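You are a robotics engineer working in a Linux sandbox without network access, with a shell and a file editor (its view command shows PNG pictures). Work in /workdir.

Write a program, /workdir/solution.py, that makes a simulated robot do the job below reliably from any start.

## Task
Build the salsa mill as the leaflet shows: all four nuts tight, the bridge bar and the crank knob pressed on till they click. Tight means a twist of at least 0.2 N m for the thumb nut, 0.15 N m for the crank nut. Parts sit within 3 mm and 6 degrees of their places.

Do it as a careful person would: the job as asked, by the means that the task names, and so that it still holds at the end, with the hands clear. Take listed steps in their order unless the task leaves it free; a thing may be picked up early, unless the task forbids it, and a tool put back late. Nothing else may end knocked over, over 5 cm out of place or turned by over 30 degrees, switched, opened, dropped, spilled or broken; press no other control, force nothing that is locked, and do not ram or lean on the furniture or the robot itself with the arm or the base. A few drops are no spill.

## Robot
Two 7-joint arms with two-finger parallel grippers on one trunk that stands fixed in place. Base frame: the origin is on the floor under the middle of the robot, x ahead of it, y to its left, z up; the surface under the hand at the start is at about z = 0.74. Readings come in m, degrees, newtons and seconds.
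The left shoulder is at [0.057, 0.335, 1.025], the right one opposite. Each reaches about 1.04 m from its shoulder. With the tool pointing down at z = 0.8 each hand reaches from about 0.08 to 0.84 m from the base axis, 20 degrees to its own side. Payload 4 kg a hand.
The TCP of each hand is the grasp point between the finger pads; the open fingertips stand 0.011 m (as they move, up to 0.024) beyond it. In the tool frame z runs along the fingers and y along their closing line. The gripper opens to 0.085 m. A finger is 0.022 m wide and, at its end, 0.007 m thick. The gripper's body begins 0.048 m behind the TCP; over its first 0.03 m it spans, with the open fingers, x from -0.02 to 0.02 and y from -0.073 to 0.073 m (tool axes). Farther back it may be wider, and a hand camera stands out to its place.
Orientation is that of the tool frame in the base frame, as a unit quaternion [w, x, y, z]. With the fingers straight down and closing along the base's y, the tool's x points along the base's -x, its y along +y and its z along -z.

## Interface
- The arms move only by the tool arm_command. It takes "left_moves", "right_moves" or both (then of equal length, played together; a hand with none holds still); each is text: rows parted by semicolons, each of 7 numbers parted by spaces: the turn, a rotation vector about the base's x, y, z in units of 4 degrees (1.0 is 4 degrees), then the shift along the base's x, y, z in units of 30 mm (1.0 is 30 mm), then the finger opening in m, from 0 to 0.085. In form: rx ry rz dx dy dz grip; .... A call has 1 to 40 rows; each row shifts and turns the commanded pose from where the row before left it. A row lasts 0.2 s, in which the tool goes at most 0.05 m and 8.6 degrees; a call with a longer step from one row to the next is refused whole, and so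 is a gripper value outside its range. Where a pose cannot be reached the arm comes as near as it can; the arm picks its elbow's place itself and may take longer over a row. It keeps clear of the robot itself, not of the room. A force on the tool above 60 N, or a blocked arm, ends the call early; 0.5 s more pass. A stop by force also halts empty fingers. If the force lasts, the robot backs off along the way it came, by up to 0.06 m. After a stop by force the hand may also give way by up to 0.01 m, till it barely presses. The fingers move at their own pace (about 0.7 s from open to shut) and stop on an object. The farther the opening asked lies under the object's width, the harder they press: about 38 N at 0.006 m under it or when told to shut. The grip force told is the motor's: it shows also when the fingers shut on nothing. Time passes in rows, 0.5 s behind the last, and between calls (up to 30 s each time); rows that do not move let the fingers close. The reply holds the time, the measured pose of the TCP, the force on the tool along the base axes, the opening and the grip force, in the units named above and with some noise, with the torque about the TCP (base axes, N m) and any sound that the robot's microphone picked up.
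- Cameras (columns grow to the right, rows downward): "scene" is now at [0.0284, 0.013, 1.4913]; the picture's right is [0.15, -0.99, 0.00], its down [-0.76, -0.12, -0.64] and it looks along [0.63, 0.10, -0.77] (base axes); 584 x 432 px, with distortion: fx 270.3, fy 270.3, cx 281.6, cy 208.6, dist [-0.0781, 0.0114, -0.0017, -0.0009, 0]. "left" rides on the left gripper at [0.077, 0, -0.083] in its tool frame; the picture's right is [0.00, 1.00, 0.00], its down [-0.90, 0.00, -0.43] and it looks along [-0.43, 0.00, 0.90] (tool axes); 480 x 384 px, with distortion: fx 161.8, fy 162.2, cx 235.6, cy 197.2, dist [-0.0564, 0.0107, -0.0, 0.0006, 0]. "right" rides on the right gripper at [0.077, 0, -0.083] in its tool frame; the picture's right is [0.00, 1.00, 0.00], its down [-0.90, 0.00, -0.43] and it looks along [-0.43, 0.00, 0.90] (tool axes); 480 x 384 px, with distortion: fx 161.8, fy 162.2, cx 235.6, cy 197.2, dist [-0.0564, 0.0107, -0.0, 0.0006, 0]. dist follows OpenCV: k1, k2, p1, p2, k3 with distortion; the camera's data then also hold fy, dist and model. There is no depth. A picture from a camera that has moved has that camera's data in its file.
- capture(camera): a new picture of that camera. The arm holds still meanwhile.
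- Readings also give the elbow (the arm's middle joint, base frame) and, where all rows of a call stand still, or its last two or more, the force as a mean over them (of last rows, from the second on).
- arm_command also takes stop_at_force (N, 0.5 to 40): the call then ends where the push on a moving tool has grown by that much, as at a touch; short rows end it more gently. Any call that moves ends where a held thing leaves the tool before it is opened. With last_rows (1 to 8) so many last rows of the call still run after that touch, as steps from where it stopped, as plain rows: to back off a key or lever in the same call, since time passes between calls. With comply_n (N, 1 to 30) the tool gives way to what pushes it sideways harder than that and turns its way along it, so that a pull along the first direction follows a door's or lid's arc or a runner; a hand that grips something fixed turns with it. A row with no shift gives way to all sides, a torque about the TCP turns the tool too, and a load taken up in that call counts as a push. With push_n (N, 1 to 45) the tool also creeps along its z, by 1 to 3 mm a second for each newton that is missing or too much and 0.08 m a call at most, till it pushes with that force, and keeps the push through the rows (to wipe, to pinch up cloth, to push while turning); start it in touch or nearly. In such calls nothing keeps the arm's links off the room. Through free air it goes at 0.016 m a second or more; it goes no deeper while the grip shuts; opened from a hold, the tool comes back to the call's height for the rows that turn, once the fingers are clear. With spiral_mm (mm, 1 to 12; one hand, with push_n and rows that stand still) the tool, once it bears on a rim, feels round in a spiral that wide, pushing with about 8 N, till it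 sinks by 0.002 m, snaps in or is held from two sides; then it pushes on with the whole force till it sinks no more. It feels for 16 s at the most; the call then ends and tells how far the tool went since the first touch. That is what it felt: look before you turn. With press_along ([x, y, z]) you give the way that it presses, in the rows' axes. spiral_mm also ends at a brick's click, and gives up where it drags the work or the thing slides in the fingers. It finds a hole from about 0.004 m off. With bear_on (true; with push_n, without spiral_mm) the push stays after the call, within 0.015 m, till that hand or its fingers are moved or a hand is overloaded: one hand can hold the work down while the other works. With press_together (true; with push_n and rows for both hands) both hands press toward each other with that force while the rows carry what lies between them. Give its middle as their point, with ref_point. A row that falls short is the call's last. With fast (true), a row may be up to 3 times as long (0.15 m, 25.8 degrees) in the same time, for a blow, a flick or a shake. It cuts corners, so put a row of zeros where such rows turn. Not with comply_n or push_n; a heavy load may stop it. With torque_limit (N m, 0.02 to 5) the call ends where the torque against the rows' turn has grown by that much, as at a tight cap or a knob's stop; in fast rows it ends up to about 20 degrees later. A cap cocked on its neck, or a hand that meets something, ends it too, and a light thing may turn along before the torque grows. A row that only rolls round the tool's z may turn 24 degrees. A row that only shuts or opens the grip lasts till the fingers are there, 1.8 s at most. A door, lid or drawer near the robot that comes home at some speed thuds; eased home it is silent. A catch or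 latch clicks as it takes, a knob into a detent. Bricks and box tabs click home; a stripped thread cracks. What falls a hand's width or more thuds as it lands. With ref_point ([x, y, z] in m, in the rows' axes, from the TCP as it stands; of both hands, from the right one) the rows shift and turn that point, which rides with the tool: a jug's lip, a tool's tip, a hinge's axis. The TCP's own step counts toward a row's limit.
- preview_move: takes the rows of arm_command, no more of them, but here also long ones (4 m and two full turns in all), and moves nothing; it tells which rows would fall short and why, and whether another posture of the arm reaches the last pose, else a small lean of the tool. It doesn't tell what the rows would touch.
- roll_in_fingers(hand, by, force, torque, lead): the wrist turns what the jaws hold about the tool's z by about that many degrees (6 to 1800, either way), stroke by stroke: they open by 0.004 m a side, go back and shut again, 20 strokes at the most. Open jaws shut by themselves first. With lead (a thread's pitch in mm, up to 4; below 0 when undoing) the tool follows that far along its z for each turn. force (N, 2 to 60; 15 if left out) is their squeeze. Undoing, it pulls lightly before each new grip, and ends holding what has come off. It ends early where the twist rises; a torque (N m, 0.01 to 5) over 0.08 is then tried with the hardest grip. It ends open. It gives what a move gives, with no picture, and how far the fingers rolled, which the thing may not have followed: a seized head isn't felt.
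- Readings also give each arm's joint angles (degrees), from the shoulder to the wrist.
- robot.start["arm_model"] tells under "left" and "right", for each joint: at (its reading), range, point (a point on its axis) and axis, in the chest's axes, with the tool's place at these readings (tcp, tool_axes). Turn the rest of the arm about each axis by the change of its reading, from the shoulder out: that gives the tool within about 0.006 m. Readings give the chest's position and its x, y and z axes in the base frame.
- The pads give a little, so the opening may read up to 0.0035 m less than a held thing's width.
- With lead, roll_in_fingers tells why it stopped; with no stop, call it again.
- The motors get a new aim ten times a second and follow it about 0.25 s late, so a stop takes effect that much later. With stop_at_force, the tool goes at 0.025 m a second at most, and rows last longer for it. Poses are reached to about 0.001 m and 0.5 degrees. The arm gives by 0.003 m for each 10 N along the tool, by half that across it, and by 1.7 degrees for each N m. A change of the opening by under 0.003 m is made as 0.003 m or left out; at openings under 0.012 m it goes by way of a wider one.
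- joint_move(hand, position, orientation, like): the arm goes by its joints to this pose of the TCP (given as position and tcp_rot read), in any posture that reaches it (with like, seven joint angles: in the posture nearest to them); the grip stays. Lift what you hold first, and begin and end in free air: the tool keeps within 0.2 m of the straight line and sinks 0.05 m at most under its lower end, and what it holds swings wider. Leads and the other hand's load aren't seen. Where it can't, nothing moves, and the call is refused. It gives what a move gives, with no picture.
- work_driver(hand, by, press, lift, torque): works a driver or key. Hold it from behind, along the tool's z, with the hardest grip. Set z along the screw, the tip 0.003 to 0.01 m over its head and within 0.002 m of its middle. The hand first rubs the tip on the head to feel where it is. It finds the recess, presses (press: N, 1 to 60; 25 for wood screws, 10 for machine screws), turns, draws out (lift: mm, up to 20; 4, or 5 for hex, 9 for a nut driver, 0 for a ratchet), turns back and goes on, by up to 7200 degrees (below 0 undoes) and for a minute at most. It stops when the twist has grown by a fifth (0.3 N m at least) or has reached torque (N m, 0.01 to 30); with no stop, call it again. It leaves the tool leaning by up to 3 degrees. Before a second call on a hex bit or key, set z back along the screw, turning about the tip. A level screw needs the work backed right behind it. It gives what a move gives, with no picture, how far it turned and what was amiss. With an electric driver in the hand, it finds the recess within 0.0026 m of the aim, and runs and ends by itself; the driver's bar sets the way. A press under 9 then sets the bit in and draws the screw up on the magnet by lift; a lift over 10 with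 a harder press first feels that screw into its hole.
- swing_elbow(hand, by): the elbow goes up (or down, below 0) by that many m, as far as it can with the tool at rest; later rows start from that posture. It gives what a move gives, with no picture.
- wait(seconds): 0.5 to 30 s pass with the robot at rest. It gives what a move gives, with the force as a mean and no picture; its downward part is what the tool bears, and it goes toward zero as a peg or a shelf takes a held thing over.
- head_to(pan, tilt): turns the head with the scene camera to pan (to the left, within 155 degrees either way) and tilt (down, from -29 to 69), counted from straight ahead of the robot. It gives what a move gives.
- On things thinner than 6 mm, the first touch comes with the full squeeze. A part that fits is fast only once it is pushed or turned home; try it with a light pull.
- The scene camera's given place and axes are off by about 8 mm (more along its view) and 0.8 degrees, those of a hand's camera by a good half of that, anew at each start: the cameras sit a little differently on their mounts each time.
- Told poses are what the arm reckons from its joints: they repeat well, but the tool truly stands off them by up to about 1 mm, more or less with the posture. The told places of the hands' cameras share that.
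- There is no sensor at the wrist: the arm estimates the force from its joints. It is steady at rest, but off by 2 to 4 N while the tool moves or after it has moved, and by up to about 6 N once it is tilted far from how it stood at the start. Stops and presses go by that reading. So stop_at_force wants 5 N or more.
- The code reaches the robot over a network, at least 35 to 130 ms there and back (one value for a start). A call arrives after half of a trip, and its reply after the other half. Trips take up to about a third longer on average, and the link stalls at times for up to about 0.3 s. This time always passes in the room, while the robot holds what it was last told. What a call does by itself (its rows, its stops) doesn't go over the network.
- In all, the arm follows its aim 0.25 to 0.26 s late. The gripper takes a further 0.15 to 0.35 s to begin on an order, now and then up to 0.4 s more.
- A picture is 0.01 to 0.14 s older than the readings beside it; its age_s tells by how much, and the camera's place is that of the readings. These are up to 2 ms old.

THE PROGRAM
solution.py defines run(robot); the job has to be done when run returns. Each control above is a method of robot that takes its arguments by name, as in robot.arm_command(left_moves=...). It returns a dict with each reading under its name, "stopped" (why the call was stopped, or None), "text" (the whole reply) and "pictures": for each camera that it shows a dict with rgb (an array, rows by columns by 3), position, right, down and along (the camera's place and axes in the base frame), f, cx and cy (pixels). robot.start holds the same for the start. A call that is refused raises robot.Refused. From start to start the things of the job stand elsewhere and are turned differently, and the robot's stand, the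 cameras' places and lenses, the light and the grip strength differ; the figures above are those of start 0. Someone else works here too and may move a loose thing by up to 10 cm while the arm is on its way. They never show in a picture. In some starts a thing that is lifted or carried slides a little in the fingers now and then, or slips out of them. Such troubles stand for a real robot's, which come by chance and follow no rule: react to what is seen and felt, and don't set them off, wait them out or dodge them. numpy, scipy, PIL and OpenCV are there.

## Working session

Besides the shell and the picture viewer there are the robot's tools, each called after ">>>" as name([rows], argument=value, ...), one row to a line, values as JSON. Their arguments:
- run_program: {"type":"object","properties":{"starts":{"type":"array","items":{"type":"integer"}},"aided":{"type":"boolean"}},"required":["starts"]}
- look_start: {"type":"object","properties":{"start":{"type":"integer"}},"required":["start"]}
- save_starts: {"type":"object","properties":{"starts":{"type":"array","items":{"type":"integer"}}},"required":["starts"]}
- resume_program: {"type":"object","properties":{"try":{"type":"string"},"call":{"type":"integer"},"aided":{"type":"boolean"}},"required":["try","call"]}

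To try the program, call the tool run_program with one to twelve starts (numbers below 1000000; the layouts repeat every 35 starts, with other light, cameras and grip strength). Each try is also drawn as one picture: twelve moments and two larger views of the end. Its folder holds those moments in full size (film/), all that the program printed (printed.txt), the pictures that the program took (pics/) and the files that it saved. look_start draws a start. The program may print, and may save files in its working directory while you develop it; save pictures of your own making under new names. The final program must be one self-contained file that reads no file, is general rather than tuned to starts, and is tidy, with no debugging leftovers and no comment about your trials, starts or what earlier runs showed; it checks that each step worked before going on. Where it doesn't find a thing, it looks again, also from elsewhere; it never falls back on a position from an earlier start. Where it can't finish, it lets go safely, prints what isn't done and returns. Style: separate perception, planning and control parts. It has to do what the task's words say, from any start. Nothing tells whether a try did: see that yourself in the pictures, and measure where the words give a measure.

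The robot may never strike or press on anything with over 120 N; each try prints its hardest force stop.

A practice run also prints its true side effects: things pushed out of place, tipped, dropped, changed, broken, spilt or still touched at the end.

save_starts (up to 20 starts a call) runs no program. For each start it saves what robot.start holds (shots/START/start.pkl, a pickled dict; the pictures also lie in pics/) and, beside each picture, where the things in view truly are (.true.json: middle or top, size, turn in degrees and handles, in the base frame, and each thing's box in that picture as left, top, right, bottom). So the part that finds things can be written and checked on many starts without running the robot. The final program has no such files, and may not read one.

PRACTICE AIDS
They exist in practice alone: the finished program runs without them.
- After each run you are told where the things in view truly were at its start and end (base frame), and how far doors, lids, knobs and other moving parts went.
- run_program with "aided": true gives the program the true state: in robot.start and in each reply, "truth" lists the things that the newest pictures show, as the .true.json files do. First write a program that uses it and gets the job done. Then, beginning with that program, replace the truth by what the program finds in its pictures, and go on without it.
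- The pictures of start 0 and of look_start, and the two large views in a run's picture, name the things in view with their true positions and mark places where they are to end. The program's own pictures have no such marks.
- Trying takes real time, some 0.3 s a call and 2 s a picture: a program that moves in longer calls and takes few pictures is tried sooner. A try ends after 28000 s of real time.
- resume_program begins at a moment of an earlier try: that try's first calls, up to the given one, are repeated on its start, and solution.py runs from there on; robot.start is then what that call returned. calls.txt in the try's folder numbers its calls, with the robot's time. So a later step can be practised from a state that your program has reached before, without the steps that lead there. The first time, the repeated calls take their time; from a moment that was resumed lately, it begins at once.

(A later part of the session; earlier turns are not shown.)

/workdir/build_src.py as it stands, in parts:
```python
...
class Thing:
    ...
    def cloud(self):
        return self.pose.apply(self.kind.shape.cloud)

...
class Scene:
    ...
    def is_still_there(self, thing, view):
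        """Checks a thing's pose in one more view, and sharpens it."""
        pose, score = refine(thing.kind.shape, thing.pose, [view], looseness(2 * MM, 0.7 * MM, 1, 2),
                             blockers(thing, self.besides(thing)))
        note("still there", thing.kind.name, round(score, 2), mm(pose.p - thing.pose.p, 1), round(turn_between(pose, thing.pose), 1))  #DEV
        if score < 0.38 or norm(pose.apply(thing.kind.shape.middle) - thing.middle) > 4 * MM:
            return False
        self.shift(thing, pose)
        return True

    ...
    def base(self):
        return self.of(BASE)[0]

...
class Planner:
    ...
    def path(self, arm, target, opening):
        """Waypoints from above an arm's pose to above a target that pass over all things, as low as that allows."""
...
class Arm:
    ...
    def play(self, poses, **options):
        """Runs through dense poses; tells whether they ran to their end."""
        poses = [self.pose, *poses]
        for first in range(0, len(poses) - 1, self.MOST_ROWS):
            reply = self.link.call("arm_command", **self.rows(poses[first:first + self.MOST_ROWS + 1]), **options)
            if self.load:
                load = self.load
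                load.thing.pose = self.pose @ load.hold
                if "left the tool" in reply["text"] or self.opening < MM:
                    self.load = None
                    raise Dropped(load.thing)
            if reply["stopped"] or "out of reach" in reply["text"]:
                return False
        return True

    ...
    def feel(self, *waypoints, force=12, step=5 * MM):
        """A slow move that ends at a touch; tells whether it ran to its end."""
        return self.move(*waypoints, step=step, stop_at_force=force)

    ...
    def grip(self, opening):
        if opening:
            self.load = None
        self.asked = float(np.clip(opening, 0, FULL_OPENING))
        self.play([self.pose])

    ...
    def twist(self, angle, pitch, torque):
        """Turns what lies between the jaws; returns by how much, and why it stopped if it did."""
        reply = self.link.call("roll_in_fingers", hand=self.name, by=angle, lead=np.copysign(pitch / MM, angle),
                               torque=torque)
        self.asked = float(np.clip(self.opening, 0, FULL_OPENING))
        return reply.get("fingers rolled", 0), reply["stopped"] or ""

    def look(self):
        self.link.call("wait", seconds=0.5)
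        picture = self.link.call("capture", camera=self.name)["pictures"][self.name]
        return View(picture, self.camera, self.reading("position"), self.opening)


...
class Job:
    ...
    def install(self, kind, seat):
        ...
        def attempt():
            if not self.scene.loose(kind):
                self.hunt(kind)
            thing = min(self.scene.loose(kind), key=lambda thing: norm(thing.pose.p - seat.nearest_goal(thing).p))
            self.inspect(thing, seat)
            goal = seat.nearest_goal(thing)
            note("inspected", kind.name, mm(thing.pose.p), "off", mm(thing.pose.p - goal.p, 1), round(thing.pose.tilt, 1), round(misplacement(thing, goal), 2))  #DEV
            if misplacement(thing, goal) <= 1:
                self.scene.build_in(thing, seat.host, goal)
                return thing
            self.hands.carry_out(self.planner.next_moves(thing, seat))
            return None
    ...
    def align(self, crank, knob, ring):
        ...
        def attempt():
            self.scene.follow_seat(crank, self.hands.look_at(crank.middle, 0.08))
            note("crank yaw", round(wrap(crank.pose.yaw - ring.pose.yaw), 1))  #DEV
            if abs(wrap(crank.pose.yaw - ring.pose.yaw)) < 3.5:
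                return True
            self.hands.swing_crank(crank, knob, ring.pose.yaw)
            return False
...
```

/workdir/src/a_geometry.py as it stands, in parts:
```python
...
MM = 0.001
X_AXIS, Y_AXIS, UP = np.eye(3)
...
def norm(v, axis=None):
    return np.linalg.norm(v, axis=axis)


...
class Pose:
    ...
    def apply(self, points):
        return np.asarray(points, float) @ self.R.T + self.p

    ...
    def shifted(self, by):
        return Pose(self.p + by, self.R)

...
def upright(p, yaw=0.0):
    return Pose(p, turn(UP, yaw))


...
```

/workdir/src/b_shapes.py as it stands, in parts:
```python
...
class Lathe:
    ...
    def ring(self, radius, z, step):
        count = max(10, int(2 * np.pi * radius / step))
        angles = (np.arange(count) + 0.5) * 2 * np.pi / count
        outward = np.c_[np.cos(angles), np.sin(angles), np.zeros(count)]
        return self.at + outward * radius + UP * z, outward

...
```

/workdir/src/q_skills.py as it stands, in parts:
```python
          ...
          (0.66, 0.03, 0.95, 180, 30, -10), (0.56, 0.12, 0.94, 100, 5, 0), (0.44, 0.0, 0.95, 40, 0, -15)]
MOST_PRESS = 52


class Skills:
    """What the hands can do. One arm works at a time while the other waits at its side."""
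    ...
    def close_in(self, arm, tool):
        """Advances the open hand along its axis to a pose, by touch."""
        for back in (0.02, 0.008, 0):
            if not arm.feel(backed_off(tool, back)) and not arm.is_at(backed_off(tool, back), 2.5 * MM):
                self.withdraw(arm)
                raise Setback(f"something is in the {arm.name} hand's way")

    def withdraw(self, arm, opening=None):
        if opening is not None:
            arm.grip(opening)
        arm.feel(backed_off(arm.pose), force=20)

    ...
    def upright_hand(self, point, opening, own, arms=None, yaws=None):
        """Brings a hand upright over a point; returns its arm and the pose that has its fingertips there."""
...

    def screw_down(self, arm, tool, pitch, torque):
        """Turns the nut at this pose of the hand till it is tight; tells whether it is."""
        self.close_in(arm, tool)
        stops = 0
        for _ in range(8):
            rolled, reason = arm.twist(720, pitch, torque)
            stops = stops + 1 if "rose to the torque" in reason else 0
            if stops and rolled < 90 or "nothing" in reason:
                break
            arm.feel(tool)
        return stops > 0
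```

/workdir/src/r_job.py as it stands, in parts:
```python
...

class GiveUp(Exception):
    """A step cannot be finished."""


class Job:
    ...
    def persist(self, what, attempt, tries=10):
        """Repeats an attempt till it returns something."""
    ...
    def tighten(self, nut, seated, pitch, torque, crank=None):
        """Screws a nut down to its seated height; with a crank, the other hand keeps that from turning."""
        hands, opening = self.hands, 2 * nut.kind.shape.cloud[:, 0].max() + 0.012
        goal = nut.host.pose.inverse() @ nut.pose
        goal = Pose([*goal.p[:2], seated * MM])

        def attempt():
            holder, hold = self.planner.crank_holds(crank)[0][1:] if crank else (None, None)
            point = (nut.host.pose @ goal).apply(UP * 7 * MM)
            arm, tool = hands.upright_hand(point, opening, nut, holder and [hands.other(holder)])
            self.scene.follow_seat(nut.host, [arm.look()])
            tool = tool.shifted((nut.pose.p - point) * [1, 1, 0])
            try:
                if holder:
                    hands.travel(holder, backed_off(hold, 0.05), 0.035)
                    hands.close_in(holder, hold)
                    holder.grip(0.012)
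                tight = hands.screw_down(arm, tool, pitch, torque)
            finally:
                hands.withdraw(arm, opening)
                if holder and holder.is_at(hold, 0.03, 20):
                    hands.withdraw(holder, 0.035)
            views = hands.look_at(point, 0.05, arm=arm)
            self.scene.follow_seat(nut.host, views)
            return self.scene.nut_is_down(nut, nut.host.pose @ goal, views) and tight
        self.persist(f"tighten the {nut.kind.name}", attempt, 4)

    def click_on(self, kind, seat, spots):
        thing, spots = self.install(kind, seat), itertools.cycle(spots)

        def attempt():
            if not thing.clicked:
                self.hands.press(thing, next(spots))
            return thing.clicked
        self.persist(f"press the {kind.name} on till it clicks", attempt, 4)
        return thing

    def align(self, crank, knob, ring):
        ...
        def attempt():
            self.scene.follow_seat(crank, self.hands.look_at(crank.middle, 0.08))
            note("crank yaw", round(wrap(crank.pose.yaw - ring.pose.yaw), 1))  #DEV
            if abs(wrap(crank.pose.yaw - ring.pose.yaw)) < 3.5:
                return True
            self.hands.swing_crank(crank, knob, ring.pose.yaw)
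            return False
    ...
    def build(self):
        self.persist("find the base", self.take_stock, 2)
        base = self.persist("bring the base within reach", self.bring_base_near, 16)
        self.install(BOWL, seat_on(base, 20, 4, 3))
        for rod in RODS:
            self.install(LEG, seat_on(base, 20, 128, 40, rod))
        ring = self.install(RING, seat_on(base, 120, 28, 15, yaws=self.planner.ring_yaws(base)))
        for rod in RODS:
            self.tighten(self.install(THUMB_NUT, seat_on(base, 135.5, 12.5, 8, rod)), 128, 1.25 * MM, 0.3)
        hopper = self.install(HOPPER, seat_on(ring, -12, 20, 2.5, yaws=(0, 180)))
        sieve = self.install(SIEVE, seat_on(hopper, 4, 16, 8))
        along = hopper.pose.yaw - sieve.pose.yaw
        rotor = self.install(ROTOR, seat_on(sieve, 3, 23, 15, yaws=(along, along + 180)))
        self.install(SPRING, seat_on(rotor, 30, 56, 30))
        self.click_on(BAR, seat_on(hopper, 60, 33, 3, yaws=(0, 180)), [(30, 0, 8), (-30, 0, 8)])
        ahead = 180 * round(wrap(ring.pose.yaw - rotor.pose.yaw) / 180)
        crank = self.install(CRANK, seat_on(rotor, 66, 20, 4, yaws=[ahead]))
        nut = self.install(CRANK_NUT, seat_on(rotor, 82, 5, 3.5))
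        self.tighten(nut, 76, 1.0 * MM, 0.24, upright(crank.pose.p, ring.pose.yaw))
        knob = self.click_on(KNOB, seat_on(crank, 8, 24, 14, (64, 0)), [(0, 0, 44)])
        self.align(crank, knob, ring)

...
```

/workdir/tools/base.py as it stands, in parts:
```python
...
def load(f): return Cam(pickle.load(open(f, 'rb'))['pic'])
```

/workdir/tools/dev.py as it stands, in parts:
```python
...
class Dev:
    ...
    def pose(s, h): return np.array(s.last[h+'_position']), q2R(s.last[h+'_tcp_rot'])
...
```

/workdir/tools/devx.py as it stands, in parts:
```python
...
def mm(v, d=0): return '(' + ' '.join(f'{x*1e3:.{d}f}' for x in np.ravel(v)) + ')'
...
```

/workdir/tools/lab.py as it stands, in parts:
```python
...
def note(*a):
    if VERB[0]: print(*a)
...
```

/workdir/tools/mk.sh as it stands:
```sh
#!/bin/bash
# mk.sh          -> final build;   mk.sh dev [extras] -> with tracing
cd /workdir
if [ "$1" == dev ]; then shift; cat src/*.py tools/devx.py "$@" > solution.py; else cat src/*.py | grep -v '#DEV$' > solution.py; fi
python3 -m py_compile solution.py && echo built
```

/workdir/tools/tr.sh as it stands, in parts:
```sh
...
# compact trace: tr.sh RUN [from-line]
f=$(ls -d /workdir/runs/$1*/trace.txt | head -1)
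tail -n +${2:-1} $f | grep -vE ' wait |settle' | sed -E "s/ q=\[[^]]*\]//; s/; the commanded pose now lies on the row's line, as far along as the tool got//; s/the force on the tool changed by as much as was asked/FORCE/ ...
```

```bash
cd /workdir && ls -la tools src solution.py; ls -la runs/018_start12 runs/018_start15 runs/017_start9 runs/016_start2 | head -50; grep -c "" src/*.py; grep -n "is_wound_up\|seat_for_load\|rotvec_of(change" src/*.py solution.py | head; du -sh runs; ls /tmp/*.pkl | wc -l
```

```text
-rw-r--r-- 1 agent agent 124763 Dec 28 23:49 solution.py

src:
total 156
drwxr-xr-x  2 agent agent  4096 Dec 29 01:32 .
drwxr-xr-x 10 agent agent  4096 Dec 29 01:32 ..
-rw-r--r--  1 agent agent  3436 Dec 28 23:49 a_geometry.py
-rw-r--r--  1 agent agent  9565 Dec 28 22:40 b_shapes.py
-rw-r--r--  1 agent agent  6852 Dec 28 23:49 c_models.py
-rw-r--r--  1 agent agent  9706 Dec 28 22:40 d_view.py
-rw-r--r--  1 agent agent  3408 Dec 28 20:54 e_calibrate.py
-rw-r--r--  1 agent agent  8873 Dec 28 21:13 f_layers.py
-rw-r--r--  1 agent agent  8979 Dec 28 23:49 g_search.py
-rw-r--r--  1 agent agent 11834 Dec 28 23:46 h_scene.py
-rw-r--r--  1 agent agent  4363 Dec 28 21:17 k_reach.py
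-rw-r--r--  1 agent agent  3589 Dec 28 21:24 l_room.py
-rw-r--r--  1 agent agent  4104 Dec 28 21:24 m_grasps.py
-rw-r--r--  1 agent agent 19054 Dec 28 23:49 n_plan.py
-rw-r--r--  1 agent agent  6470 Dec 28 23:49 p_arm.py
-rw-r--r--  1 agent agent 12279 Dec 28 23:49 q_skills.py
-rw-r--r--  1 agent agent  9578 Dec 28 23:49 r_job.py

tools:
total 148
drwxr-xr-x  2 agent agent  4096 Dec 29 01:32 .
drwxr-xr-x 10 agent agent  4096 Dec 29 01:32 ..
-rw-r--r--  1 agent agent  1802 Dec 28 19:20 base.py
-rw-r--r--  1 agent agent  2948 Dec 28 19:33 cal0.py
-rw-r--r--  1 agent agent   293 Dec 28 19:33 cal4.pkl
-rw-r--r--  1 agent agent 42029 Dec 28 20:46 data.pkl
-rw-r--r--  1 agent agent  1016 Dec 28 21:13 det.py
-rw-r--r--  1 agent agent  4336 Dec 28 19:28 dev.py
-rw-r--r--  1 agent agent  2673 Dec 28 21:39 devx.py
-rw-r--r--  1 agent agent  2315 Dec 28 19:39 geo1.py
-rw-r--r--  1 agent agent  2673 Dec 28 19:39 geo2.py
-rw-r--r--  1 agent agent  5062 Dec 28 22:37 lab.py
-rwxr-xr-x  1 agent agent   275 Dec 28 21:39 mk.sh
-rw-r--r--  1 agent agent  1106 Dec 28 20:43 mkdata.py
-rw-r--r--  1 agent agent  1018 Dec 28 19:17 mont.py
-rw-r--r--  1 agent agent   960 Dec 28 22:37 ov.py
-rw-r--r--  1 agent agent  3395 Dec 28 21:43 pl.py
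-rw-r--r--  1 agent agent   751 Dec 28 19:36 pm.py
-rw-r--r--  1 agent agent  1301 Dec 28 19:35 rect.py
-rw-r--r--  1 agent agent   944 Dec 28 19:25 show.py
-rw-r--r--  1 agent agent   621 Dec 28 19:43 state9.pkl
-rw-r--r--  1 agent agent   592 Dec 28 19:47 sv.py
-rwxr-xr-x  1 agent agent   399 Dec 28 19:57 tr.sh
-rw-r--r--  1 agent agent  4514 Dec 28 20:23 x1.py
runs/016_start2:
total 1608
drwxr-xr-x  3 agent agent    4096 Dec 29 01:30 .
drwxr-xr-x 54 agent agent    4096 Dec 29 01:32 ..
-rw-r--r--  1 agent agent   18826 Jan  1  1970 calls.txt
-rw-r--r--  1 agent agent 1390626 Jan  1  1970 film.png
-rw-r--r--  1 agent agent      92 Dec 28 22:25 printed.txt
-rw-r--r--  1 agent agent  118330 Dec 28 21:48 solution.py
-rw-r--r--  1 agent agent   97150 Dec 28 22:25 trace.txt
drwxr-xr-x  2 agent agent    4096 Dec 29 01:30 v

runs/017_start9:
total 240
drwxr-xr-x  3 agent agent   4096 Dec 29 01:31 .
drwxr-xr-x 54 agent agent   4096 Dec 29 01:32 ..
-rw-r--r--  1 agent agent  15951 Jan  1  1970 calls.txt
-rw-r--r--  1 agent agent   1579 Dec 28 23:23 printed.txt
-rw-r--r--  1 agent agent 123706 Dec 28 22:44 solution.py
-rw-r--r--  1 agent agent  84082 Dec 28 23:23 trace.txt
drwxr-xr-x  2 agent agent   4096 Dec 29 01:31 v

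runs/018_start12:
total 20
drwxr-xr-x  3 agent agent  4096 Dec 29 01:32 .
drwxr-xr-x 54 agent agent  4096 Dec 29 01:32 ..
drwxr-xr-x  2 agent agent 12288 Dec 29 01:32 v

runs/018_start15:
total 20
drwxr-xr-x  3 agent agent  4096 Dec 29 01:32 .
drwxr-xr-x 54 agent agent  4096 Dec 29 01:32 ..
drwxr-xr-x  2 agent agent 12288 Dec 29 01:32 v
src/a_geometry.py:131
src/b_shapes.py:195
src/c_models.py:114
src/d_view.py:178
src/e_calibrate.py:60
src/f_layers.py:151
src/g_search.py:178
src/h_scene.py:214
src/k_reach.py:81
src/l_room.py:78
src/m_grasps.py:84
src/n_plan.py:338
src/p_arm.py:149
src/q_skills.py:256
src/r_job.py:207
src/h_scene.py:66:        change.R = spin(rotvec_of(change.R))
src/n_plan.py:193:    def seat_for_load(self, arm):
src/p_arm.py:70:    def is_wound_up(self):
src/q_skills.py:29:        if arm.is_wound_up and not arm.load:
src/q_skills.py:36:        if arm.is_wound_up:
src/q_skills.py:191:                self.set_down(arm, self.planner.seat_for_load(arm))
solution.py:1073:        change.R = spin(rotvec_of(change.R))
solution.py:1657:    def seat_for_load(self, arm):
solution.py:1872:    def is_wound_up(self):
solution.py:1980:        if arm.is_wound_up and not arm.load:
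1.4G	runs
16
```

```bash
cd /workdir && find runs/018_* -type f | wc -l; ls runs/017_start9/v | wc -l; cat > tools/ed.py <<'E'
def sub(path, old, new, count=1):
    p='/workdir/src/'+path if '/' not in path else path
    s=open(p).read()
    assert s.count(old)>=1, (path, old[:70])
    assert count!=1 or s.count(old)==1, ('many', path, old[:70])
    open(p,'w').write(s.replace(old,new))
E
cat > tools/nt.sh <<'E'
#!/bin/bash
# notes around the k-th match: nt.sh RUN PATTERN before after [k] [all]
f=/workdir/runs/$1/trace.txt
if [ -n "$6" ]; then g='.'; else g='^==|roll|push|heard|preview|left the'; fi
grep -E "$g" $f | grep -v ' wait' | sed -E "s/ q=\[[^]]*\]//; s/ \[[0-9]+\/[0-9]+\]//; s/^== //; s/; the commanded pose now lies on the row's line, as far along as the tool got//; s/the force on the tool changed by as much as was asked/FORCE/; s/ \((left|right) hand\)//; s/ t=[0-9]+//; s/  +/ /g" > /tmp/nt.txt
n=$(grep -nE "$2" /tmp/nt.txt | sed -n "${5:-1}p" | cut -d: -f1)
a=$((n-$3)); [ $a -lt 1 ] && a=1
sed -n "${a},$((n+$4))p" /tmp/nt.txt | cut -c1-${W:-200}
E
chmod +x tools/nt.sh
cat > tools/sm.py <<'E'
# summary of oddities: sm.py RUN [starts]
import sys,glob,re,os
run=sys.argv[1]
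for d in sorted(glob.glob(f'/workdir/runs/{run}_start*'),key=lambda d:int(d.split('start')[1])):
    if sys.argv[2:] and d.split('start')[1] not in sys.argv[2:]: continue
    out=[];last=None;cur=''
    for l in open(d+'/trace.txt'):
        m=re.match(r'== #(\d+) \[.*?\] (.*)',l); o=None
        if m:
            n,t=m[1],m[2].strip()
            if t.startswith('SETBACK'): o='!'+t[8:].replace('the ','')
            elif t.startswith('plan'):
                k=re.match(r'plan (.*) (left|right) (seat|aside) ([\d.]+) lean \[(\d+), (\d+)',t); cur=k[1]
                if k[3]=='aside' or float(k[4])>4: o=f'{k[1]} {k[2][0]} {k[3]} c{k[4]} l{k[5]}/{k[6]}'
            elif t.startswith('spiral'): o=f'{cur} '+t
            elif t.startswith(('regain','unwind')): o=t[:12]
            elif t.startswith('drag'): o='drag'
            elif t.startswith('still there'):
                k=re.match(r'still there (.*) ([\d.]+) \(',t)
                if float(k[2])<0.48: o='still '+t[12:]
            elif t.startswith('in hand'):
                k=re.match(r'in hand (.*) (-?[\d.]+) (\d+) \((.*)\) \[(.*)\]',t)
                if float(k[2])<0.48 or max(abs(float(x)) for x in k[4].split())>4 or max(abs(float(x)) for x in k[5].split())>9: o='hand '+re.sub(r'\.\d?(?=[ )\]])','',re.sub(' +',' ',t[8:]))
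            elif t.startswith('mill'):
                k=re.match(r'mill ([\d.]+) \((.*?)\) (\S+)',t)
                if float(k[1])<0.46 or max(abs(float(x)) for x in k[2].split())>3.2 and last!='drag': o='mill '+k[1]+' ('+k[2]+')'
            elif t.startswith('sits'):
                k=re.match(r'sits (.*?) ([\d.]+) \(',t)
                if float(k[2])<0.46: o=t.split('[')[0]
            elif t.startswith('inspected'):
                v=float(t.split()[-1])
                if 0.8<v<8: o='insp '+t[10:].split('(')[0]+t.split('off')[1]
            elif t.startswith('nut'):
                k=re.match(r'nut ([\d.]+) \((.*?)\)',t)
                if float(k[1])<0.48 or float(k[2].split()[2])>1.2: o=t
            elif t.startswith(('crank yaw','pressed','X ')): o=t
        else:
            n=l.split()[0][1:]
            if 'heard' in l: o='['+re.search(r'heard: ([^\']*)',l)[1]+']'
            elif 'preview' in l: o='short'
            elif 'out of reach' in l: o='oor'
            elif 'blocked' in l or '60 N' in l: o='BLOCKED'
        if o and o!=last: out.append(f'{n}:{o}'); last=o
    print(d.split('/')[-1],' | '.join(out)[:int(os.environ.get('W',1300))]); print()
E
python3 - <<'E'
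import pickle,glob
f=sorted(glob.glob('/workdir/runs/017_start11/v/*.pkl'))
print(len(f))
if f:
    d=pickle.load(open(f[-1],'rb'))
    for t in d['truth'][:14]: print({k:v for k,v in t.items() if k!='box'})
E
```

```text
0
138
147
{'name': 'mill base', 'centre': [0.545, 0.101, 0.814], 'size': [0.2, 0.2, 0.148], 'yaw': -89.0, 'tilt': 0, 'foot_top_z': [0.74, 0.888]}
{'name': 'catch bowl', 'centre': [0.544, 0.101, 0.789], 'size': [0.1, 0.1, 0.058], 'yaw': 34.0, 'tilt': 0, 'foot_top_z': [0.76, 0.818]}
{'name': 'mill leg', 'centre': [0.624, 0.101, 0.81], 'size': [0.022, 0.022, 0.1], 'yaw': -128.0, 'tilt': 0, 'foot_top_z': [0.76, 0.86]}
{'name': 'mill leg', 'centre': [0.505, 0.031, 0.81], 'size': [0.022, 0.022, 0.1], 'yaw': -126.0, 'tilt': 0, 'foot_top_z': [0.76, 0.86]}
{'name': 'mill leg', 'centre': [0.504, 0.169, 0.81], 'size': [0.022, 0.022, 0.1], 'yaw': -104.0, 'tilt': 0, 'foot_top_z': [0.76, 0.86]}
{'name': 'carrier ring', 'centre': [0.556, 0.102, 0.868], 'size': [0.165, 0.163, 0.016], 'yaw': -89.0, 'tilt': 0, 'foot_top_z': [0.86, 0.876]}
{'name': 'hopper', 'centre': [0.546, 0.101, 0.885], 'size': [0.18, 0.134, 0.074], 'yaw': 91.0, 'tilt': 0, 'foot_top_z': [0.848, 0.922]}
{'name': 'sieve disc', 'centre': [0.546, 0.102, 0.865], 'size': [0.099, 0.099, 0.026], 'yaw': -75.0, 'tilt': 0, 'foot_top_z': [0.852, 0.878]}
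{'name': 'paddle rotor', 'centre': [0.546, 0.101, 0.898], 'size': [0.09, 0.026, 0.086], 'yaw': 84.0, 'tilt': 0, 'foot_top_z': [0.855, 0.941]}
{'name': 'coil spring', 'centre': [0.547, 0.102, 0.896], 'size': [0.02, 0.02, 0.022], 'yaw': -175.0, 'tilt': 0, 'foot_top_z': [0.885, 0.907]}
{'name': 'crank arm', 'centre': [0.547, 0.069, 0.937], 'size': [0.086, 0.022, 0.032], 'yaw': -88.0, 'tilt': 0, 'foot_top_z': [0.92, 0.953]}
{'name': 'thumb nut', 'centre': [0.505, 0.031, 0.876], 'size': [0.026, 0.026, 0.016], 'yaw': 90.0, 'tilt': 0, 'foot_top_z': [0.868, 0.884]}
{'name': 'thumb nut', 'centre': [0.625, 0.102, 0.876], 'size': [0.026, 0.026, 0.016], 'yaw': -4.0, 'tilt': 0, 'foot_top_z': [0.868, 0.884]}
{'name': 'thumb nut', 'centre': [0.504, 0.17, 0.876], 'size': [0.026, 0.026, 0.016], 'yaw': -90.0, 'tilt': 0, 'foot_top_z': [0.868, 0.884]}
```

```bash
cd /workdir && python3 - <<'E'
import sys; sys.path.insert(0,'tools')
from ed import sub
sub('q_skills.py','''    def screw_down(self''','''    def draw(self, nut, shift):
        """Takes hold of a nut from above and moves it a little way sideways."""
        arm, tool = self.upright_hand(nut.pose.apply(UP * 7 * MM), NUT_OPENING, nut)
        self.close_in(arm, tool)
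        arm.grip(0)
        arm.feel(arm.pose.shifted(shift), force=10)
        self.withdraw(arm, NUT_OPENING)

    def screw_down(self''')
sub('q_skills.py','MOST_PRESS = 52\n','MOST_PRESS = 52\nNUT_OPENING = 0.038\n')
sub('r_job.py','''        hands, opening = self.hands, 2 * nut.kind.shape.cloud[:, 0].max() + 0.012
''','''        hands, opening = self.hands, NUT_OPENING
''')
sub('r_job.py','''    def click_on(self''','''    def centre(self, nut):
        """Draws the shaft by its nut back onto the base's axis, and with it the parts that have play round it."""
        shift = (self.scene.base.pose.p - nut.pose.p) * [1, 1, 0]
        note("X centre", mm(shift, 1))  #DEV
        if norm(shift) > 1.2 * MM:
            self.hands.draw(nut, shift)
            self.scene.shift(nut.host, nut.host.pose.shifted(shift))
        return True

    def click_on(self''')
sub('r_job.py','''upright(crank.pose.p, ring.pose.yaw))
''','''upright(crank.pose.p, ring.pose.yaw + CRANK_PLAY))
        self.persist("centre the shaft", lambda: self.centre(nut), 3)
''')
sub('r_job.py','''class GiveUp(Exception):''','''CRANK_PLAY = 6.5  # by how much the shaft turns past a crank that is held, before its square bears


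class GiveUp(Exception):''')
sub('r_job.py','ring.pose.yaw)) < 3.5:','ring.pose.yaw)) < 2.5:')
E
cat > tools/x_torque.py <<'E'

_sd = Skills.screw_down
_done = []
def _truth(self, arm, label):
    arm.look()
    T = self.link.truth
    nut = min((t for t in T if 'nut' in t['name']), key=lambda t: norm(np.array(t['centre']) - arm.pose.p))
    note('X', label, 'nut', nut['yaw'], nut['centre'][2], [(t['name'][:9], t['yaw']) for t in T if t['name'] in ('mill base', 'paddle rotor', 'crank arm')])
def _sd2(self, arm, tool, pitch, torque):
    cwd = os.getcwd()
    mine = cwd.endswith('start18') and pitch > 1.1 * MM and len(_done) == 2 or cwd.endswith('start19') and pitch < 1.1 * MM and len(_done) == 3
    _done.append(1)
    if not mine: return _sd(self, arm, tool, pitch, torque)
    r = _sd(self, arm, tool, pitch, 0.06)
    _truth(self, arm, 0.06)
    for tq in (0.1, 0.15, 0.2, 0.25, 0.3, 0.4, 0.5, 0.65, 0.8, 1.0, 1.3):
        arm.feel(tool)
        rolled, reason = arm.twist(60, pitch, tq)
        _truth(self, arm, f'{tq} rolled {rolled} {reason[-25:]}')
    return r
Skills.screw_down = _sd2
E
tools/mk.sh dev tools/x_torque.py; cp -r src /workdir/src_backup_a 2>/dev/null; echo ok
```

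```text
built
ok
```

```bash
cd /workdir && ls tools | tr '\n' ' ' && grep -c "CRANK_PLAY\|def draw\|def centre\|_sd2" solution.py && python3 -m py_compile solution.py && echo compiled && ls runs | tail -3
```

```text
base.py cal0.py cal4.pkl data.pkl det.py dev.py devx.py ed.py geo1.py geo2.py lab.py mk.sh mkdata.py mont.py nt.sh ov.py pl.py pm.py rect.py show.py sm.py state9.pkl sv.py tr.sh x1.py x_torque.py 6
compiled
018_start2
018_start4
018_start8
```

>>> run_program(starts=[12,15,18,19,0,6,7,9], aided=true)

```text
start 12: the program ran to its end; ended at 3258 s after 1385 calls; force stops 0; side effects: none; picture: runs/019_start12/film.png
truly, at the start (base frame, m): mill base middle [0.728, 0.103, 0.814], turned -90.0 degrees; catch bowl middle [0.512, 0.164, 0.769], turned -122.0 degrees; mill leg middle [0.78, 0.265, 0.802], turned -90.0 degrees; mill leg middle [0.72, 0.265, 0.802], turned -90.0 degrees; mill leg middle [0.66, 0.265, 0.802], turned -90.0 degrees; carrier ring middle [0.712, 0.44, 0.772], turned -90.0 degrees; hopper middle [0.763, -0.153, 0.789], turned -98.0 degrees; sieve disc middle [0.626, -0.086, 0.765], turned -98.0 degrees; paddle rotor middle [0.63, -0.408, 0.783], turned 161.0 degrees; coil spring middle [0.681, -0.328, 0.763], turned 114.0 degrees; crank arm middle [0.509, -0.264, 0.78], turned -98.0 degrees; thumb nut middle [0.482, 0.571, 0.748], turned 78.0 degrees; thumb nut middle [0.559, 0.401, 0.76], turned -37.0 degrees; thumb nut middle [0.721, 0.326, 0.76], turned 167.0 degrees; bridge bar middle [0.529, -0.112, 0.768], turned -98.0 degrees; crank nut middle [0.796, -0.363, 0.76], turned 106.0 degrees
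truly, at the end (base frame, m): mill base middle [0.58, 0.042, 0.814], turned -124.0 degrees; catch bowl middle [0.579, 0.043, 0.789], turned -127.0 degrees; mill leg middle [0.507, 0.008, 0.81], turned -124.0 degrees; mill leg middle [0.586, 0.122, 0.81], turned -109.0 degrees; carrier ring middle [0.59, 0.036, 0.868], turned -124.0 degrees; hopper middle [0.581, 0.043, 0.885], turned -124.0 degrees; sieve disc middle [0.582, 0.044, 0.865], turned -85.0 degrees; paddle rotor middle [0.581, 0.044, 0.898], turned -125.0 degrees; coil spring middle [0.581, 0.045, 0.896], turned 136.0 degrees; crank arm middle [0.503, -0.296, 0.78], turned -93.0 degrees; thumb nut middle [0.508, 0.008, 0.876], turned -126.0 degrees; thumb nut middle [0.586, 0.122, 0.876], turned 135.0 degrees; bridge bar middle [0.51, -0.144, 0.768], turned -93.0 degrees; crank nut middle [0.797, -0.372, 0.76], turned 112.0 degrees; crank knob middle [0.6, -0.261, 0.765], turned -30.0 degrees; carrier board middle [0.645, 0.39, 0.758], turned -90.0 degrees
put the bar in its place: no bar is to be seen.
Not done: could not put the bar in its place; the leaflet's later steps are left undone.

start 15: the program ran to its end; ended at 2276 s after 805 calls; force stops 0; side effects: none; picture: runs/019_start15/film.png
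truly, at the start (base frame, m): mill base middle [0.592, -0.038, 0.814], turned -92.0 degrees; catch bowl middle [0.397, 0.0, 0.769], turned 79.0 degrees; mill leg middle [0.73, 0.131, 0.802], turned -102.0 degrees; mill leg middle [0.671, 0.143, 0.802], turned -102.0 degrees; mill leg middle [0.613, 0.155, 0.802], turned -102.0 degrees; carrier ring middle [0.698, 0.316, 0.772], turned -102.0 degrees; hopper middle [0.667, -0.284, 0.789], turned -92.0 degrees; sieve disc middle [0.525, -0.231, 0.765], turned -92.0 degrees; paddle rotor middle [0.515, -0.544, 0.783], turned 128.0 degrees; coil spring middle [0.398, -0.105, 0.751], turned 155.0 degrees; crank arm middle [0.424, -0.419, 0.78], turned -92.0 degrees; thumb nut middle [0.425, 0.218, 0.751], turned -120.0 degrees; thumb nut middle [0.602, 0.431, 0.76], turned 169.0 degrees; thumb nut middle [0.546, 0.346, 0.76], turned 156.0 degrees; bridge bar middle [0.43, -0.265, 0.768], turned -92.0 degrees; crank nut middle [0.606, -0.403, 0.76], turned 153.0 degrees
truly, at the end (base frame, m): mill base middle [0.574, -0.053, 0.814], turned -100.0 degrees; catch bowl middle [0.574, -0.053, 0.789], turned 84.0 degrees; mill leg middle [0.652, -0.066, 0.81], turned -122.0 degrees; mill leg middle [0.522, -0.115, 0.81], turned -130.0 degrees; mill leg middle [0.546, 0.022, 0.81], turned -115.0 degrees; carrier ring middle [0.586, -0.055, 0.868], turned -100.0 degrees; hopper middle [0.575, -0.055, 0.885], turned -100.0 degrees; sieve disc middle [0.575, -0.054, 0.865], turned -71.0 degrees; paddle rotor middle [0.575, -0.054, 0.898], turned -103.0 degrees; crank arm middle [0.571, -0.086, 0.936], turned -97.0 degrees; thumb nut middle [0.546, 0.022, 0.876], turned -26.0 degrees; thumb nut middle [0.652, -0.066,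 0.876], turned 134.0 degrees; thumb nut middle [0.523, -0.115, 0.876], turned 49.0 degrees; bridge bar middle [0.575, -0.055, 0.912], turned -100.0 degrees; crank nut middle [0.575, -0.055, 0.939], turned 169.0 degrees; crank knob middle [0.568, -0.119, 0.952], turned -97.0 degrees
The salsa mill is built.

start 18: the program ran to its end; ended at 2613 s after 932 calls; force stops 0; side effects: none; picture: runs/019_start18/film.png
truly, at the start (base frame, m): mill base middle [0.612, -0.002, 0.814], turned 176.0 degrees; catch bowl middle [0.476, 0.227, 0.781], turned 177.0 degrees; mill leg middle [0.762, 0.203, 0.802], turned -91.0 degrees; mill leg middle [0.702, 0.203, 0.802], turned -91.0 degrees; mill leg middle [0.642, 0.204, 0.802], turned -91.0 degrees; carrier ring middle [0.695, 0.378, 0.772], turned -91.0 degrees; hopper middle [0.722, -0.28, 0.789], turned -90.0 degrees; sieve disc middle [0.543, -0.192, 0.765], turned -90.0 degrees; paddle rotor middle [0.712, -0.461, 0.792], turned -65.0 degrees; coil spring middle [0.59, -0.48, 0.751], turned -105.0 degrees; crank arm middle [0.45, -0.384, 0.78], turned -90.0 degrees; thumb nut middle [0.523, 0.502, 0.748], turned 163.0 degrees; thumb nut middle [0.692, 0.244, 0.76], turned 106.0 degrees; thumb nut middle [0.471, 0.041, 0.748], turned -159.0 degrees; bridge bar middle [0.45, -0.23, 0.768], turned -90.0 degrees; crank nut middle [0.403, -0.405, 0.748], turned -163.0 degrees
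truly, at the end (base frame, m): mill base middle [0.565, 0.018, 0.814], turned -177.0 degrees; catch bowl middle [0.566, 0.017, 0.789], turned 165.0 degrees; mill leg middle [0.57, -0.061, 0.81], turned -116.0 degrees; mill leg middle [0.495, 0.055, 0.81], turned -117.0 degrees; carrier ring middle [0.576, 0.025, 0.868], turned -57.0 degrees; hopper middle [0.566, 0.021, 0.885], turned -57.0 degrees; sieve disc middle [0.564, 0.021, 0.865], turned -73.0 degrees; paddle rotor middle [0.565, 0.021, 0.898], turned -61.0 degrees; coil spring middle [0.566, 0.021, 0.896], turned -74.0 degrees; crank arm middle [0.584, -0.005, 0.936], turned -54.0 degrees; thumb nut middle [0.632, 0.062, 0.876], turned 99.0 degrees; thumb nut middle [0.569, -0.061, 0.876], turned 44.0 degrees; thumb nut middle [0.494, 0.055, 0.876], turned -167.0 degrees; bridge bar middle [0.566, 0.021, 0.912], turned -57.0 degrees; crank nut middle [0.566, 0.021, 0.939], turned -131.0 degrees; crank knob middle [0.603, -0.031, 0.952], turned 134.0 degrees
put the knob in its place: the knob does not go onto its seat.
The salsa mill is built.

start 19: the program ran to its end; ended at 2485 s after 850 calls; force stops 0; side effects: none; picture: runs/019_start19/film.png
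truly, at the start (base frame, m): mill base middle [0.579, 0.096, 0.814], turned -90.0 degrees; catch bowl middle [0.441, 0.314, 0.781], turned -86.0 degrees; mill leg middle [0.678, 0.294, 0.802], turned -86.0 degrees; mill leg middle [0.618, 0.29, 0.802], turned -86.0 degrees; mill leg middle [0.558, 0.286, 0.802], turned -86.0 degrees; carrier ring middle [0.598, 0.464, 0.772], turned -86.0 degrees; hopper middle [0.615, -0.238, 0.789], turned 170.0 degrees; sieve disc middle [0.505, -0.091, 0.765], turned -93.0 degrees; paddle rotor middle [0.448, -0.303, 0.795], turned 98.0 degrees; coil spring middle [0.663, -0.05, 0.763], turned -9.0 degrees; crank arm middle [0.403, -0.278, 0.78], turned -93.0 degrees; thumb nut middle [0.358, 0.254, 0.748], turned -114.0 degrees; thumb nut middle [0.454, 0.443, 0.76], turned 0.0 degrees; thumb nut middle [0.745, 0.346, 0.748], turned 178.0 degrees; bridge bar middle [0.41, -0.124, 0.768], turned -93.0 degrees; crank nut middle [0.666, -0.406, 0.748], turned -34.0 degrees
truly, at the end (base frame, m): mill base middle [0.558, 0.08, 0.814], turned -99.0 degrees; catch bowl middle [0.559, 0.079, 0.789], turned -110.0 degrees; mill leg middle [0.507, 0.017, 0.81], turned -115.0 degrees; mill leg middle [0.529, 0.155, 0.81], turned -99.0 degrees; carrier ring middle [0.57, 0.078, 0.868], turned -99.0 degrees; hopper middle [0.559, 0.079, 0.885], turned -100.0 degrees; sieve disc middle [0.558, 0.081, 0.865], turned -86.0 degrees; paddle rotor middle [0.559, 0.08, 0.898], turned 74.0 degrees; coil spring middle [0.56, 0.08, 0.896], turned 91.0 degrees; crank arm middle [0.554, 0.048, 0.936], turned -98.0 degrees; thumb nut middle [0.53, 0.154, 0.876], turned -156.0 degrees; thumb nut middle [0.637, 0.066, 0.876], turned -58.0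 degrees; thumb nut middle [0.507, 0.018, 0.876], turned 99.0 degrees; bridge bar middle [0.559, 0.079, 0.912], turned -99.0 degrees; crank nut middle [0.559, 0.079, 0.939], turned -34.0 degrees; crank knob middle [0.55, 0.016, 0.952], turned -10.0 degrees
The salsa mill is built.

start 0: the program ran to its end; ended at 2557 s after 934 calls; force stops 0; side effects: none; picture: runs/019_start0/film.png
truly, at the start (base frame, m): mill base middle [0.659, 0.15, 0.814], turned -81.0 degrees; catch bowl middle [0.498, 0.407, 0.781], turned 179.0 degrees; mill leg middle [0.73, 0.315, 0.802], turned -90.0 degrees; mill leg middle [0.67, 0.315, 0.802], turned -90.0 degrees; mill leg middle [0.61, 0.315, 0.802], turned -90.0 degrees; carrier ring middle [0.662, 0.49, 0.772], turned -90.0 degrees; hopper middle [0.722, -0.131, 0.789], turned -93.0 degrees; sieve disc middle [0.693, -0.391, 0.753], turned 162.0 degrees; paddle rotor middle [0.522, -0.32, 0.759], turned -166.0 degrees; coil spring middle [0.513, 0.039, 0.751], turned -46.0 degrees; crank arm middle [0.477, -0.261, 0.78], turned -93.0 degrees; thumb nut middle [0.511, 0.629, 0.748], turned -29.0 degrees; thumb nut middle [0.755, 0.372, 0.76], turned 117.0 degrees; thumb nut middle [0.455, 0.249, 0.748], turned 69.0 degrees; bridge bar middle [0.486, -0.107, 0.768], turned -93.0 degrees; crank nut middle [0.594, -0.14, 0.76], turned -38.0 degrees
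truly, at the end (base frame, m): mill base middle [0.54, 0.088, 0.814], turned -125.0 degrees; catch bowl middle [0.54, 0.088, 0.789], turned 144.0 degrees; mill leg middle [0.467, 0.053, 0.81], turned -124.0 degrees; mill leg middle [0.546, 0.167, 0.81], turned -109.0 degrees; carrier ring middle [0.53, 0.082, 0.868], turned 115.0 degrees; hopper middle [0.541, 0.085, 0.885], turned -65.0 degrees; sieve disc middle [0.542, 0.085, 0.865], turned -141.0 degrees; paddle rotor middle [0.541, 0.085, 0.898], turned 107.0 degrees; crank arm middle [0.526, 0.115, 0.936], turned 113.0 degrees; thumb nut middle [0.468, 0.054, 0.876], turned 46.0 degrees; thumb nut middle [0.546, 0.168, 0.876], turned 31.0 degrees; bridge bar middle [0.541, 0.085, 0.912], turned -65.0 degrees; crank nut middle [0.539, 0.086, 0.939], turned 144.0 degrees; crank knob middle [0.513, 0.145, 0.951], turned -31.0 degrees; carrier board middle [0.595, 0.44, 0.758], turned -90.0 degrees
The salsa mill is built.

start 6: the program ran to its end; ended at 2713 s after 899 calls; force stops 0; side effects: none; picture: runs/019_start6/film.png
truly, at the start (base frame, m): mill base middle [0.575, 0.15, 0.814], turned -90.0 degrees; catch bowl middle [0.554, 0.343, 0.781], turned 26.0 degrees; mill leg middle [0.782, 0.39, 0.802], turned -75.0 degrees; mill leg middle [0.724, 0.375, 0.802], turned -75.0 degrees; mill leg middle [0.666, 0.359, 0.802], turned -75.0 degrees; carrier ring middle [0.671, 0.542, 0.772], turned -75.0 degrees; hopper middle [0.637, -0.09, 0.789], turned -90.0 degrees; sieve disc middle [0.494, -0.02, 0.765], turned -170.0 degrees; paddle rotor middle [0.634, -0.343, 0.783], turned -135.0 degrees; coil spring middle [0.405, 0.196, 0.751], turned -59.0 degrees; crank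 arm middle [0.4, -0.234, 0.78], turned -90.0 degrees; thumb nut middle [0.527, 0.589, 0.76], turned -47.0 degrees; thumb nut middle [0.546, 0.51, 0.76], turned -116.0 degrees; thumb nut middle [0.466, 0.548, 0.76], turned -11.0 degrees; bridge bar middle [0.4, -0.08, 0.768], turned -90.0 degrees; crank nut middle [0.461, -0.19, 0.76], turned -49.0 degrees
truly, at the end (base frame, m): mill base middle [0.53, 0.124, 0.814], turned -108.0 degrees; catch bowl middle [0.53, 0.124, 0.789], turned 8.0 degrees; mill leg middle [0.47, 0.071, 0.81], turned -108.0 degrees; mill leg middle [0.514, 0.201, 0.81], turned -93.0 degrees; carrier ring middle [0.541, 0.12, 0.868], turned -109.0 degrees; hopper middle [0.53, 0.121, 0.885], turned -108.0 degrees; sieve disc middle [0.53, 0.123, 0.865], turned -158.0 degrees; paddle rotor middle [0.53, 0.122, 0.898], turned -96.0 degrees; coil spring middle [0.53, 0.122, 0.896], turned -42.0 degrees; crank arm middle [0.53, 0.09, 0.936], turned -91.0 degrees; thumb nut middle [0.514, 0.202, 0.876], turned -164.0 degrees; thumb nut middle [0.47, 0.071, 0.876], turned -112.0 degrees; bridge bar middle [0.53, 0.121, 0.912], turned -108.0 degrees; crank nut middle [0.53, 0.122, 0.939], turned -20.0 degrees; crank knob middle [0.505, 0.134, 0.867], turned 170.0 degrees; carrier board middle [0.619, 0.476, 0.758], turned -75.0 degrees
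put the knob in its place: no grasp is within reach.
Not done: could not put the knob in its place; the leaflet's later steps are left undone.

start 7: the program ran to its end; ended at 2347 s after 860 calls; force stops 0; side effects: none; picture: runs/019_start7/film.png
truly, at the start (base frame, m): mill base middle [0.625, 0.1, 0.814], turned -90.0 degrees; catch bowl middle [0.48, 0.291, 0.781], turned -70.0 degrees; mill leg middle [0.73, 0.265, 0.802], turned -90.0 degrees; mill leg middle [0.67, 0.265, 0.802], turned -90.0 degrees; mill leg middle [0.61, 0.265, 0.802], turned -90.0 degrees; carrier ring middle [0.662, 0.44, 0.772], turned -90.0 degrees; hopper middle [0.659, -0.156, 0.789], turned -86.0 degrees; sieve disc middle [0.446, 0.081, 0.753], turned -3.0 degrees; paddle rotor middle [0.576, -0.362, 0.795], turned 174.0 degrees; coil spring middle [0.521, -0.257, 0.763], turned 33.0 degrees; crank arm middle [0.441, -0.337, 0.78], turned -88.0 degrees; thumb nut middle [0.575, 0.572, 0.748], turned 36.0 degrees; thumb nut middle [0.518, 0.499, 0.76], turned 101.0 degrees; thumb nut middle [0.419, 0.192, 0.748], turned -168.0 degrees; bridge bar middle [0.437, -0.183, 0.768], turned -88.0 degrees; crank nut middle [0.727, -0.305, 0.76], turned 0.0 degrees
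truly, at the end (base frame, m): mill base middle [0.573, 0.047, 0.814], turned -108.0 degrees; catch bowl middle [0.574, 0.047, 0.789], turned -87.0 degrees; mill leg middle [0.514, -0.007, 0.81], turned -123.0 degrees; mill leg middle [0.557, 0.126, 0.81], turned -108.0 degrees; carrier ring middle [0.585, 0.044, 0.868], turned -108.0 degrees; hopper middle [0.575, 0.046, 0.885], turned -108.0 degrees; sieve disc middle [0.574, 0.048, 0.865], turned -5.0 degrees; paddle rotor middle [0.575, 0.047, 0.898], turned -109.0 degrees; crank arm middle [0.566, 0.016, 0.936], turned -107.0 degrees; thumb nut middle [0.65, 0.023, 0.876], turned -23.0 degrees; thumb nut middle [0.514, -0.007, 0.876], turned 15.0 degrees; thumb nut middle [0.556, 0.125, 0.876], turned 156.0 degrees; bridge bar middle [0.575, 0.046, 0.912], turned -107.0 degrees; crank nut middle [0.575, 0.047, 0.939], turned 68.0 degrees; crank knob middle [0.556, -0.014, 0.952], turned -88.0 degrees; carrier board middle [0.595, 0.39, 0.758], turned -90.0 degrees
put the thumb nut in its place: the fingers did not close on the thumb nut as planned.
The salsa mill is built.

start 9: the program ran to its end; ended at 2144 s after 772 calls; force stops 0; side effects: none; picture: runs/019_start9/film.png
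truly, at the start (base frame, m): mill base middle [0.545, 0.089, 0.814], turned -95.0 degrees; catch bowl middle [0.392, 0.282, 0.781], turned -61.0 degrees; mill leg middle [0.657, 0.273, 0.802], turned -88.0 degrees; mill leg middle [0.597, 0.271, 0.802], turned -88.0 degrees; mill leg middle [0.537, 0.269, 0.802], turned -88.0 degrees; carrier ring middle [0.582, 0.446, 0.772], turned -88.0 degrees; hopper middle [0.563, -0.163, 0.789], turned 171.0 degrees; sieve disc middle [0.338, 0.06, 0.753], turned 173.0 degrees; paddle rotor middle [0.431, -0.328, 0.795], turned -108.0 degrees; coil spring middle [0.69, -0.301, 0.751], turned -122.0 degrees; crank arm middle [0.35, -0.284, 0.78], turned -90.0 degrees; thumb nut middle [0.336, 0.604, 0.748], turned 21.0 degrees; thumb nut middle [0.436, 0.584, 0.748], turned 92.0 degrees; thumb nut middle [0.409, 0.524, 0.76], turned -118.0 degrees; bridge bar middle [0.35, -0.13, 0.768], turned -90.0 degrees; crank nut middle [0.401, -0.075, 0.76], turned -91.0 degrees
truly, at the end (base frame, m): mill base middle [0.545, 0.089, 0.814], turned -95.0 degrees; catch bowl middle [0.546, 0.088, 0.789], turned -81.0 degrees; mill leg middle [0.499, 0.023, 0.81], turned -110.0 degrees; mill leg middle [0.511, 0.161, 0.81], turned -94.0 degrees; carrier ring middle [0.556, 0.088, 0.868], turned -95.0 degrees; hopper middle [0.545, 0.087, 0.885], turned 84.0 degrees; sieve disc middle [0.544, 0.089, 0.865], turned -162.0 degrees; paddle rotor middle [0.545, 0.088, 0.898], turned -103.0 degrees; coil spring middle [0.545, 0.087, 0.896], turned -47.0 degrees; crank arm middle [0.543, 0.055, 0.936], turned -96.0 degrees; thumb nut middle [0.624, 0.081, 0.876], turned -82.0 degrees; thumb nut middle [0.499, 0.023, 0.876], turned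 -13.0 degrees; thumb nut middle [0.511, 0.161, 0.876], turned -180.0 degrees; bridge bar middle [0.545, 0.087, 0.912], turned -96.0 degrees; crank nut middle [0.546, 0.086, 0.939], turned -86.0 degrees; crank knob middle [0.54, 0.022, 0.951], turned -82.0 degrees
put the bar in its place: the bar slipped out of the fingers.
The salsa mill is built.
```

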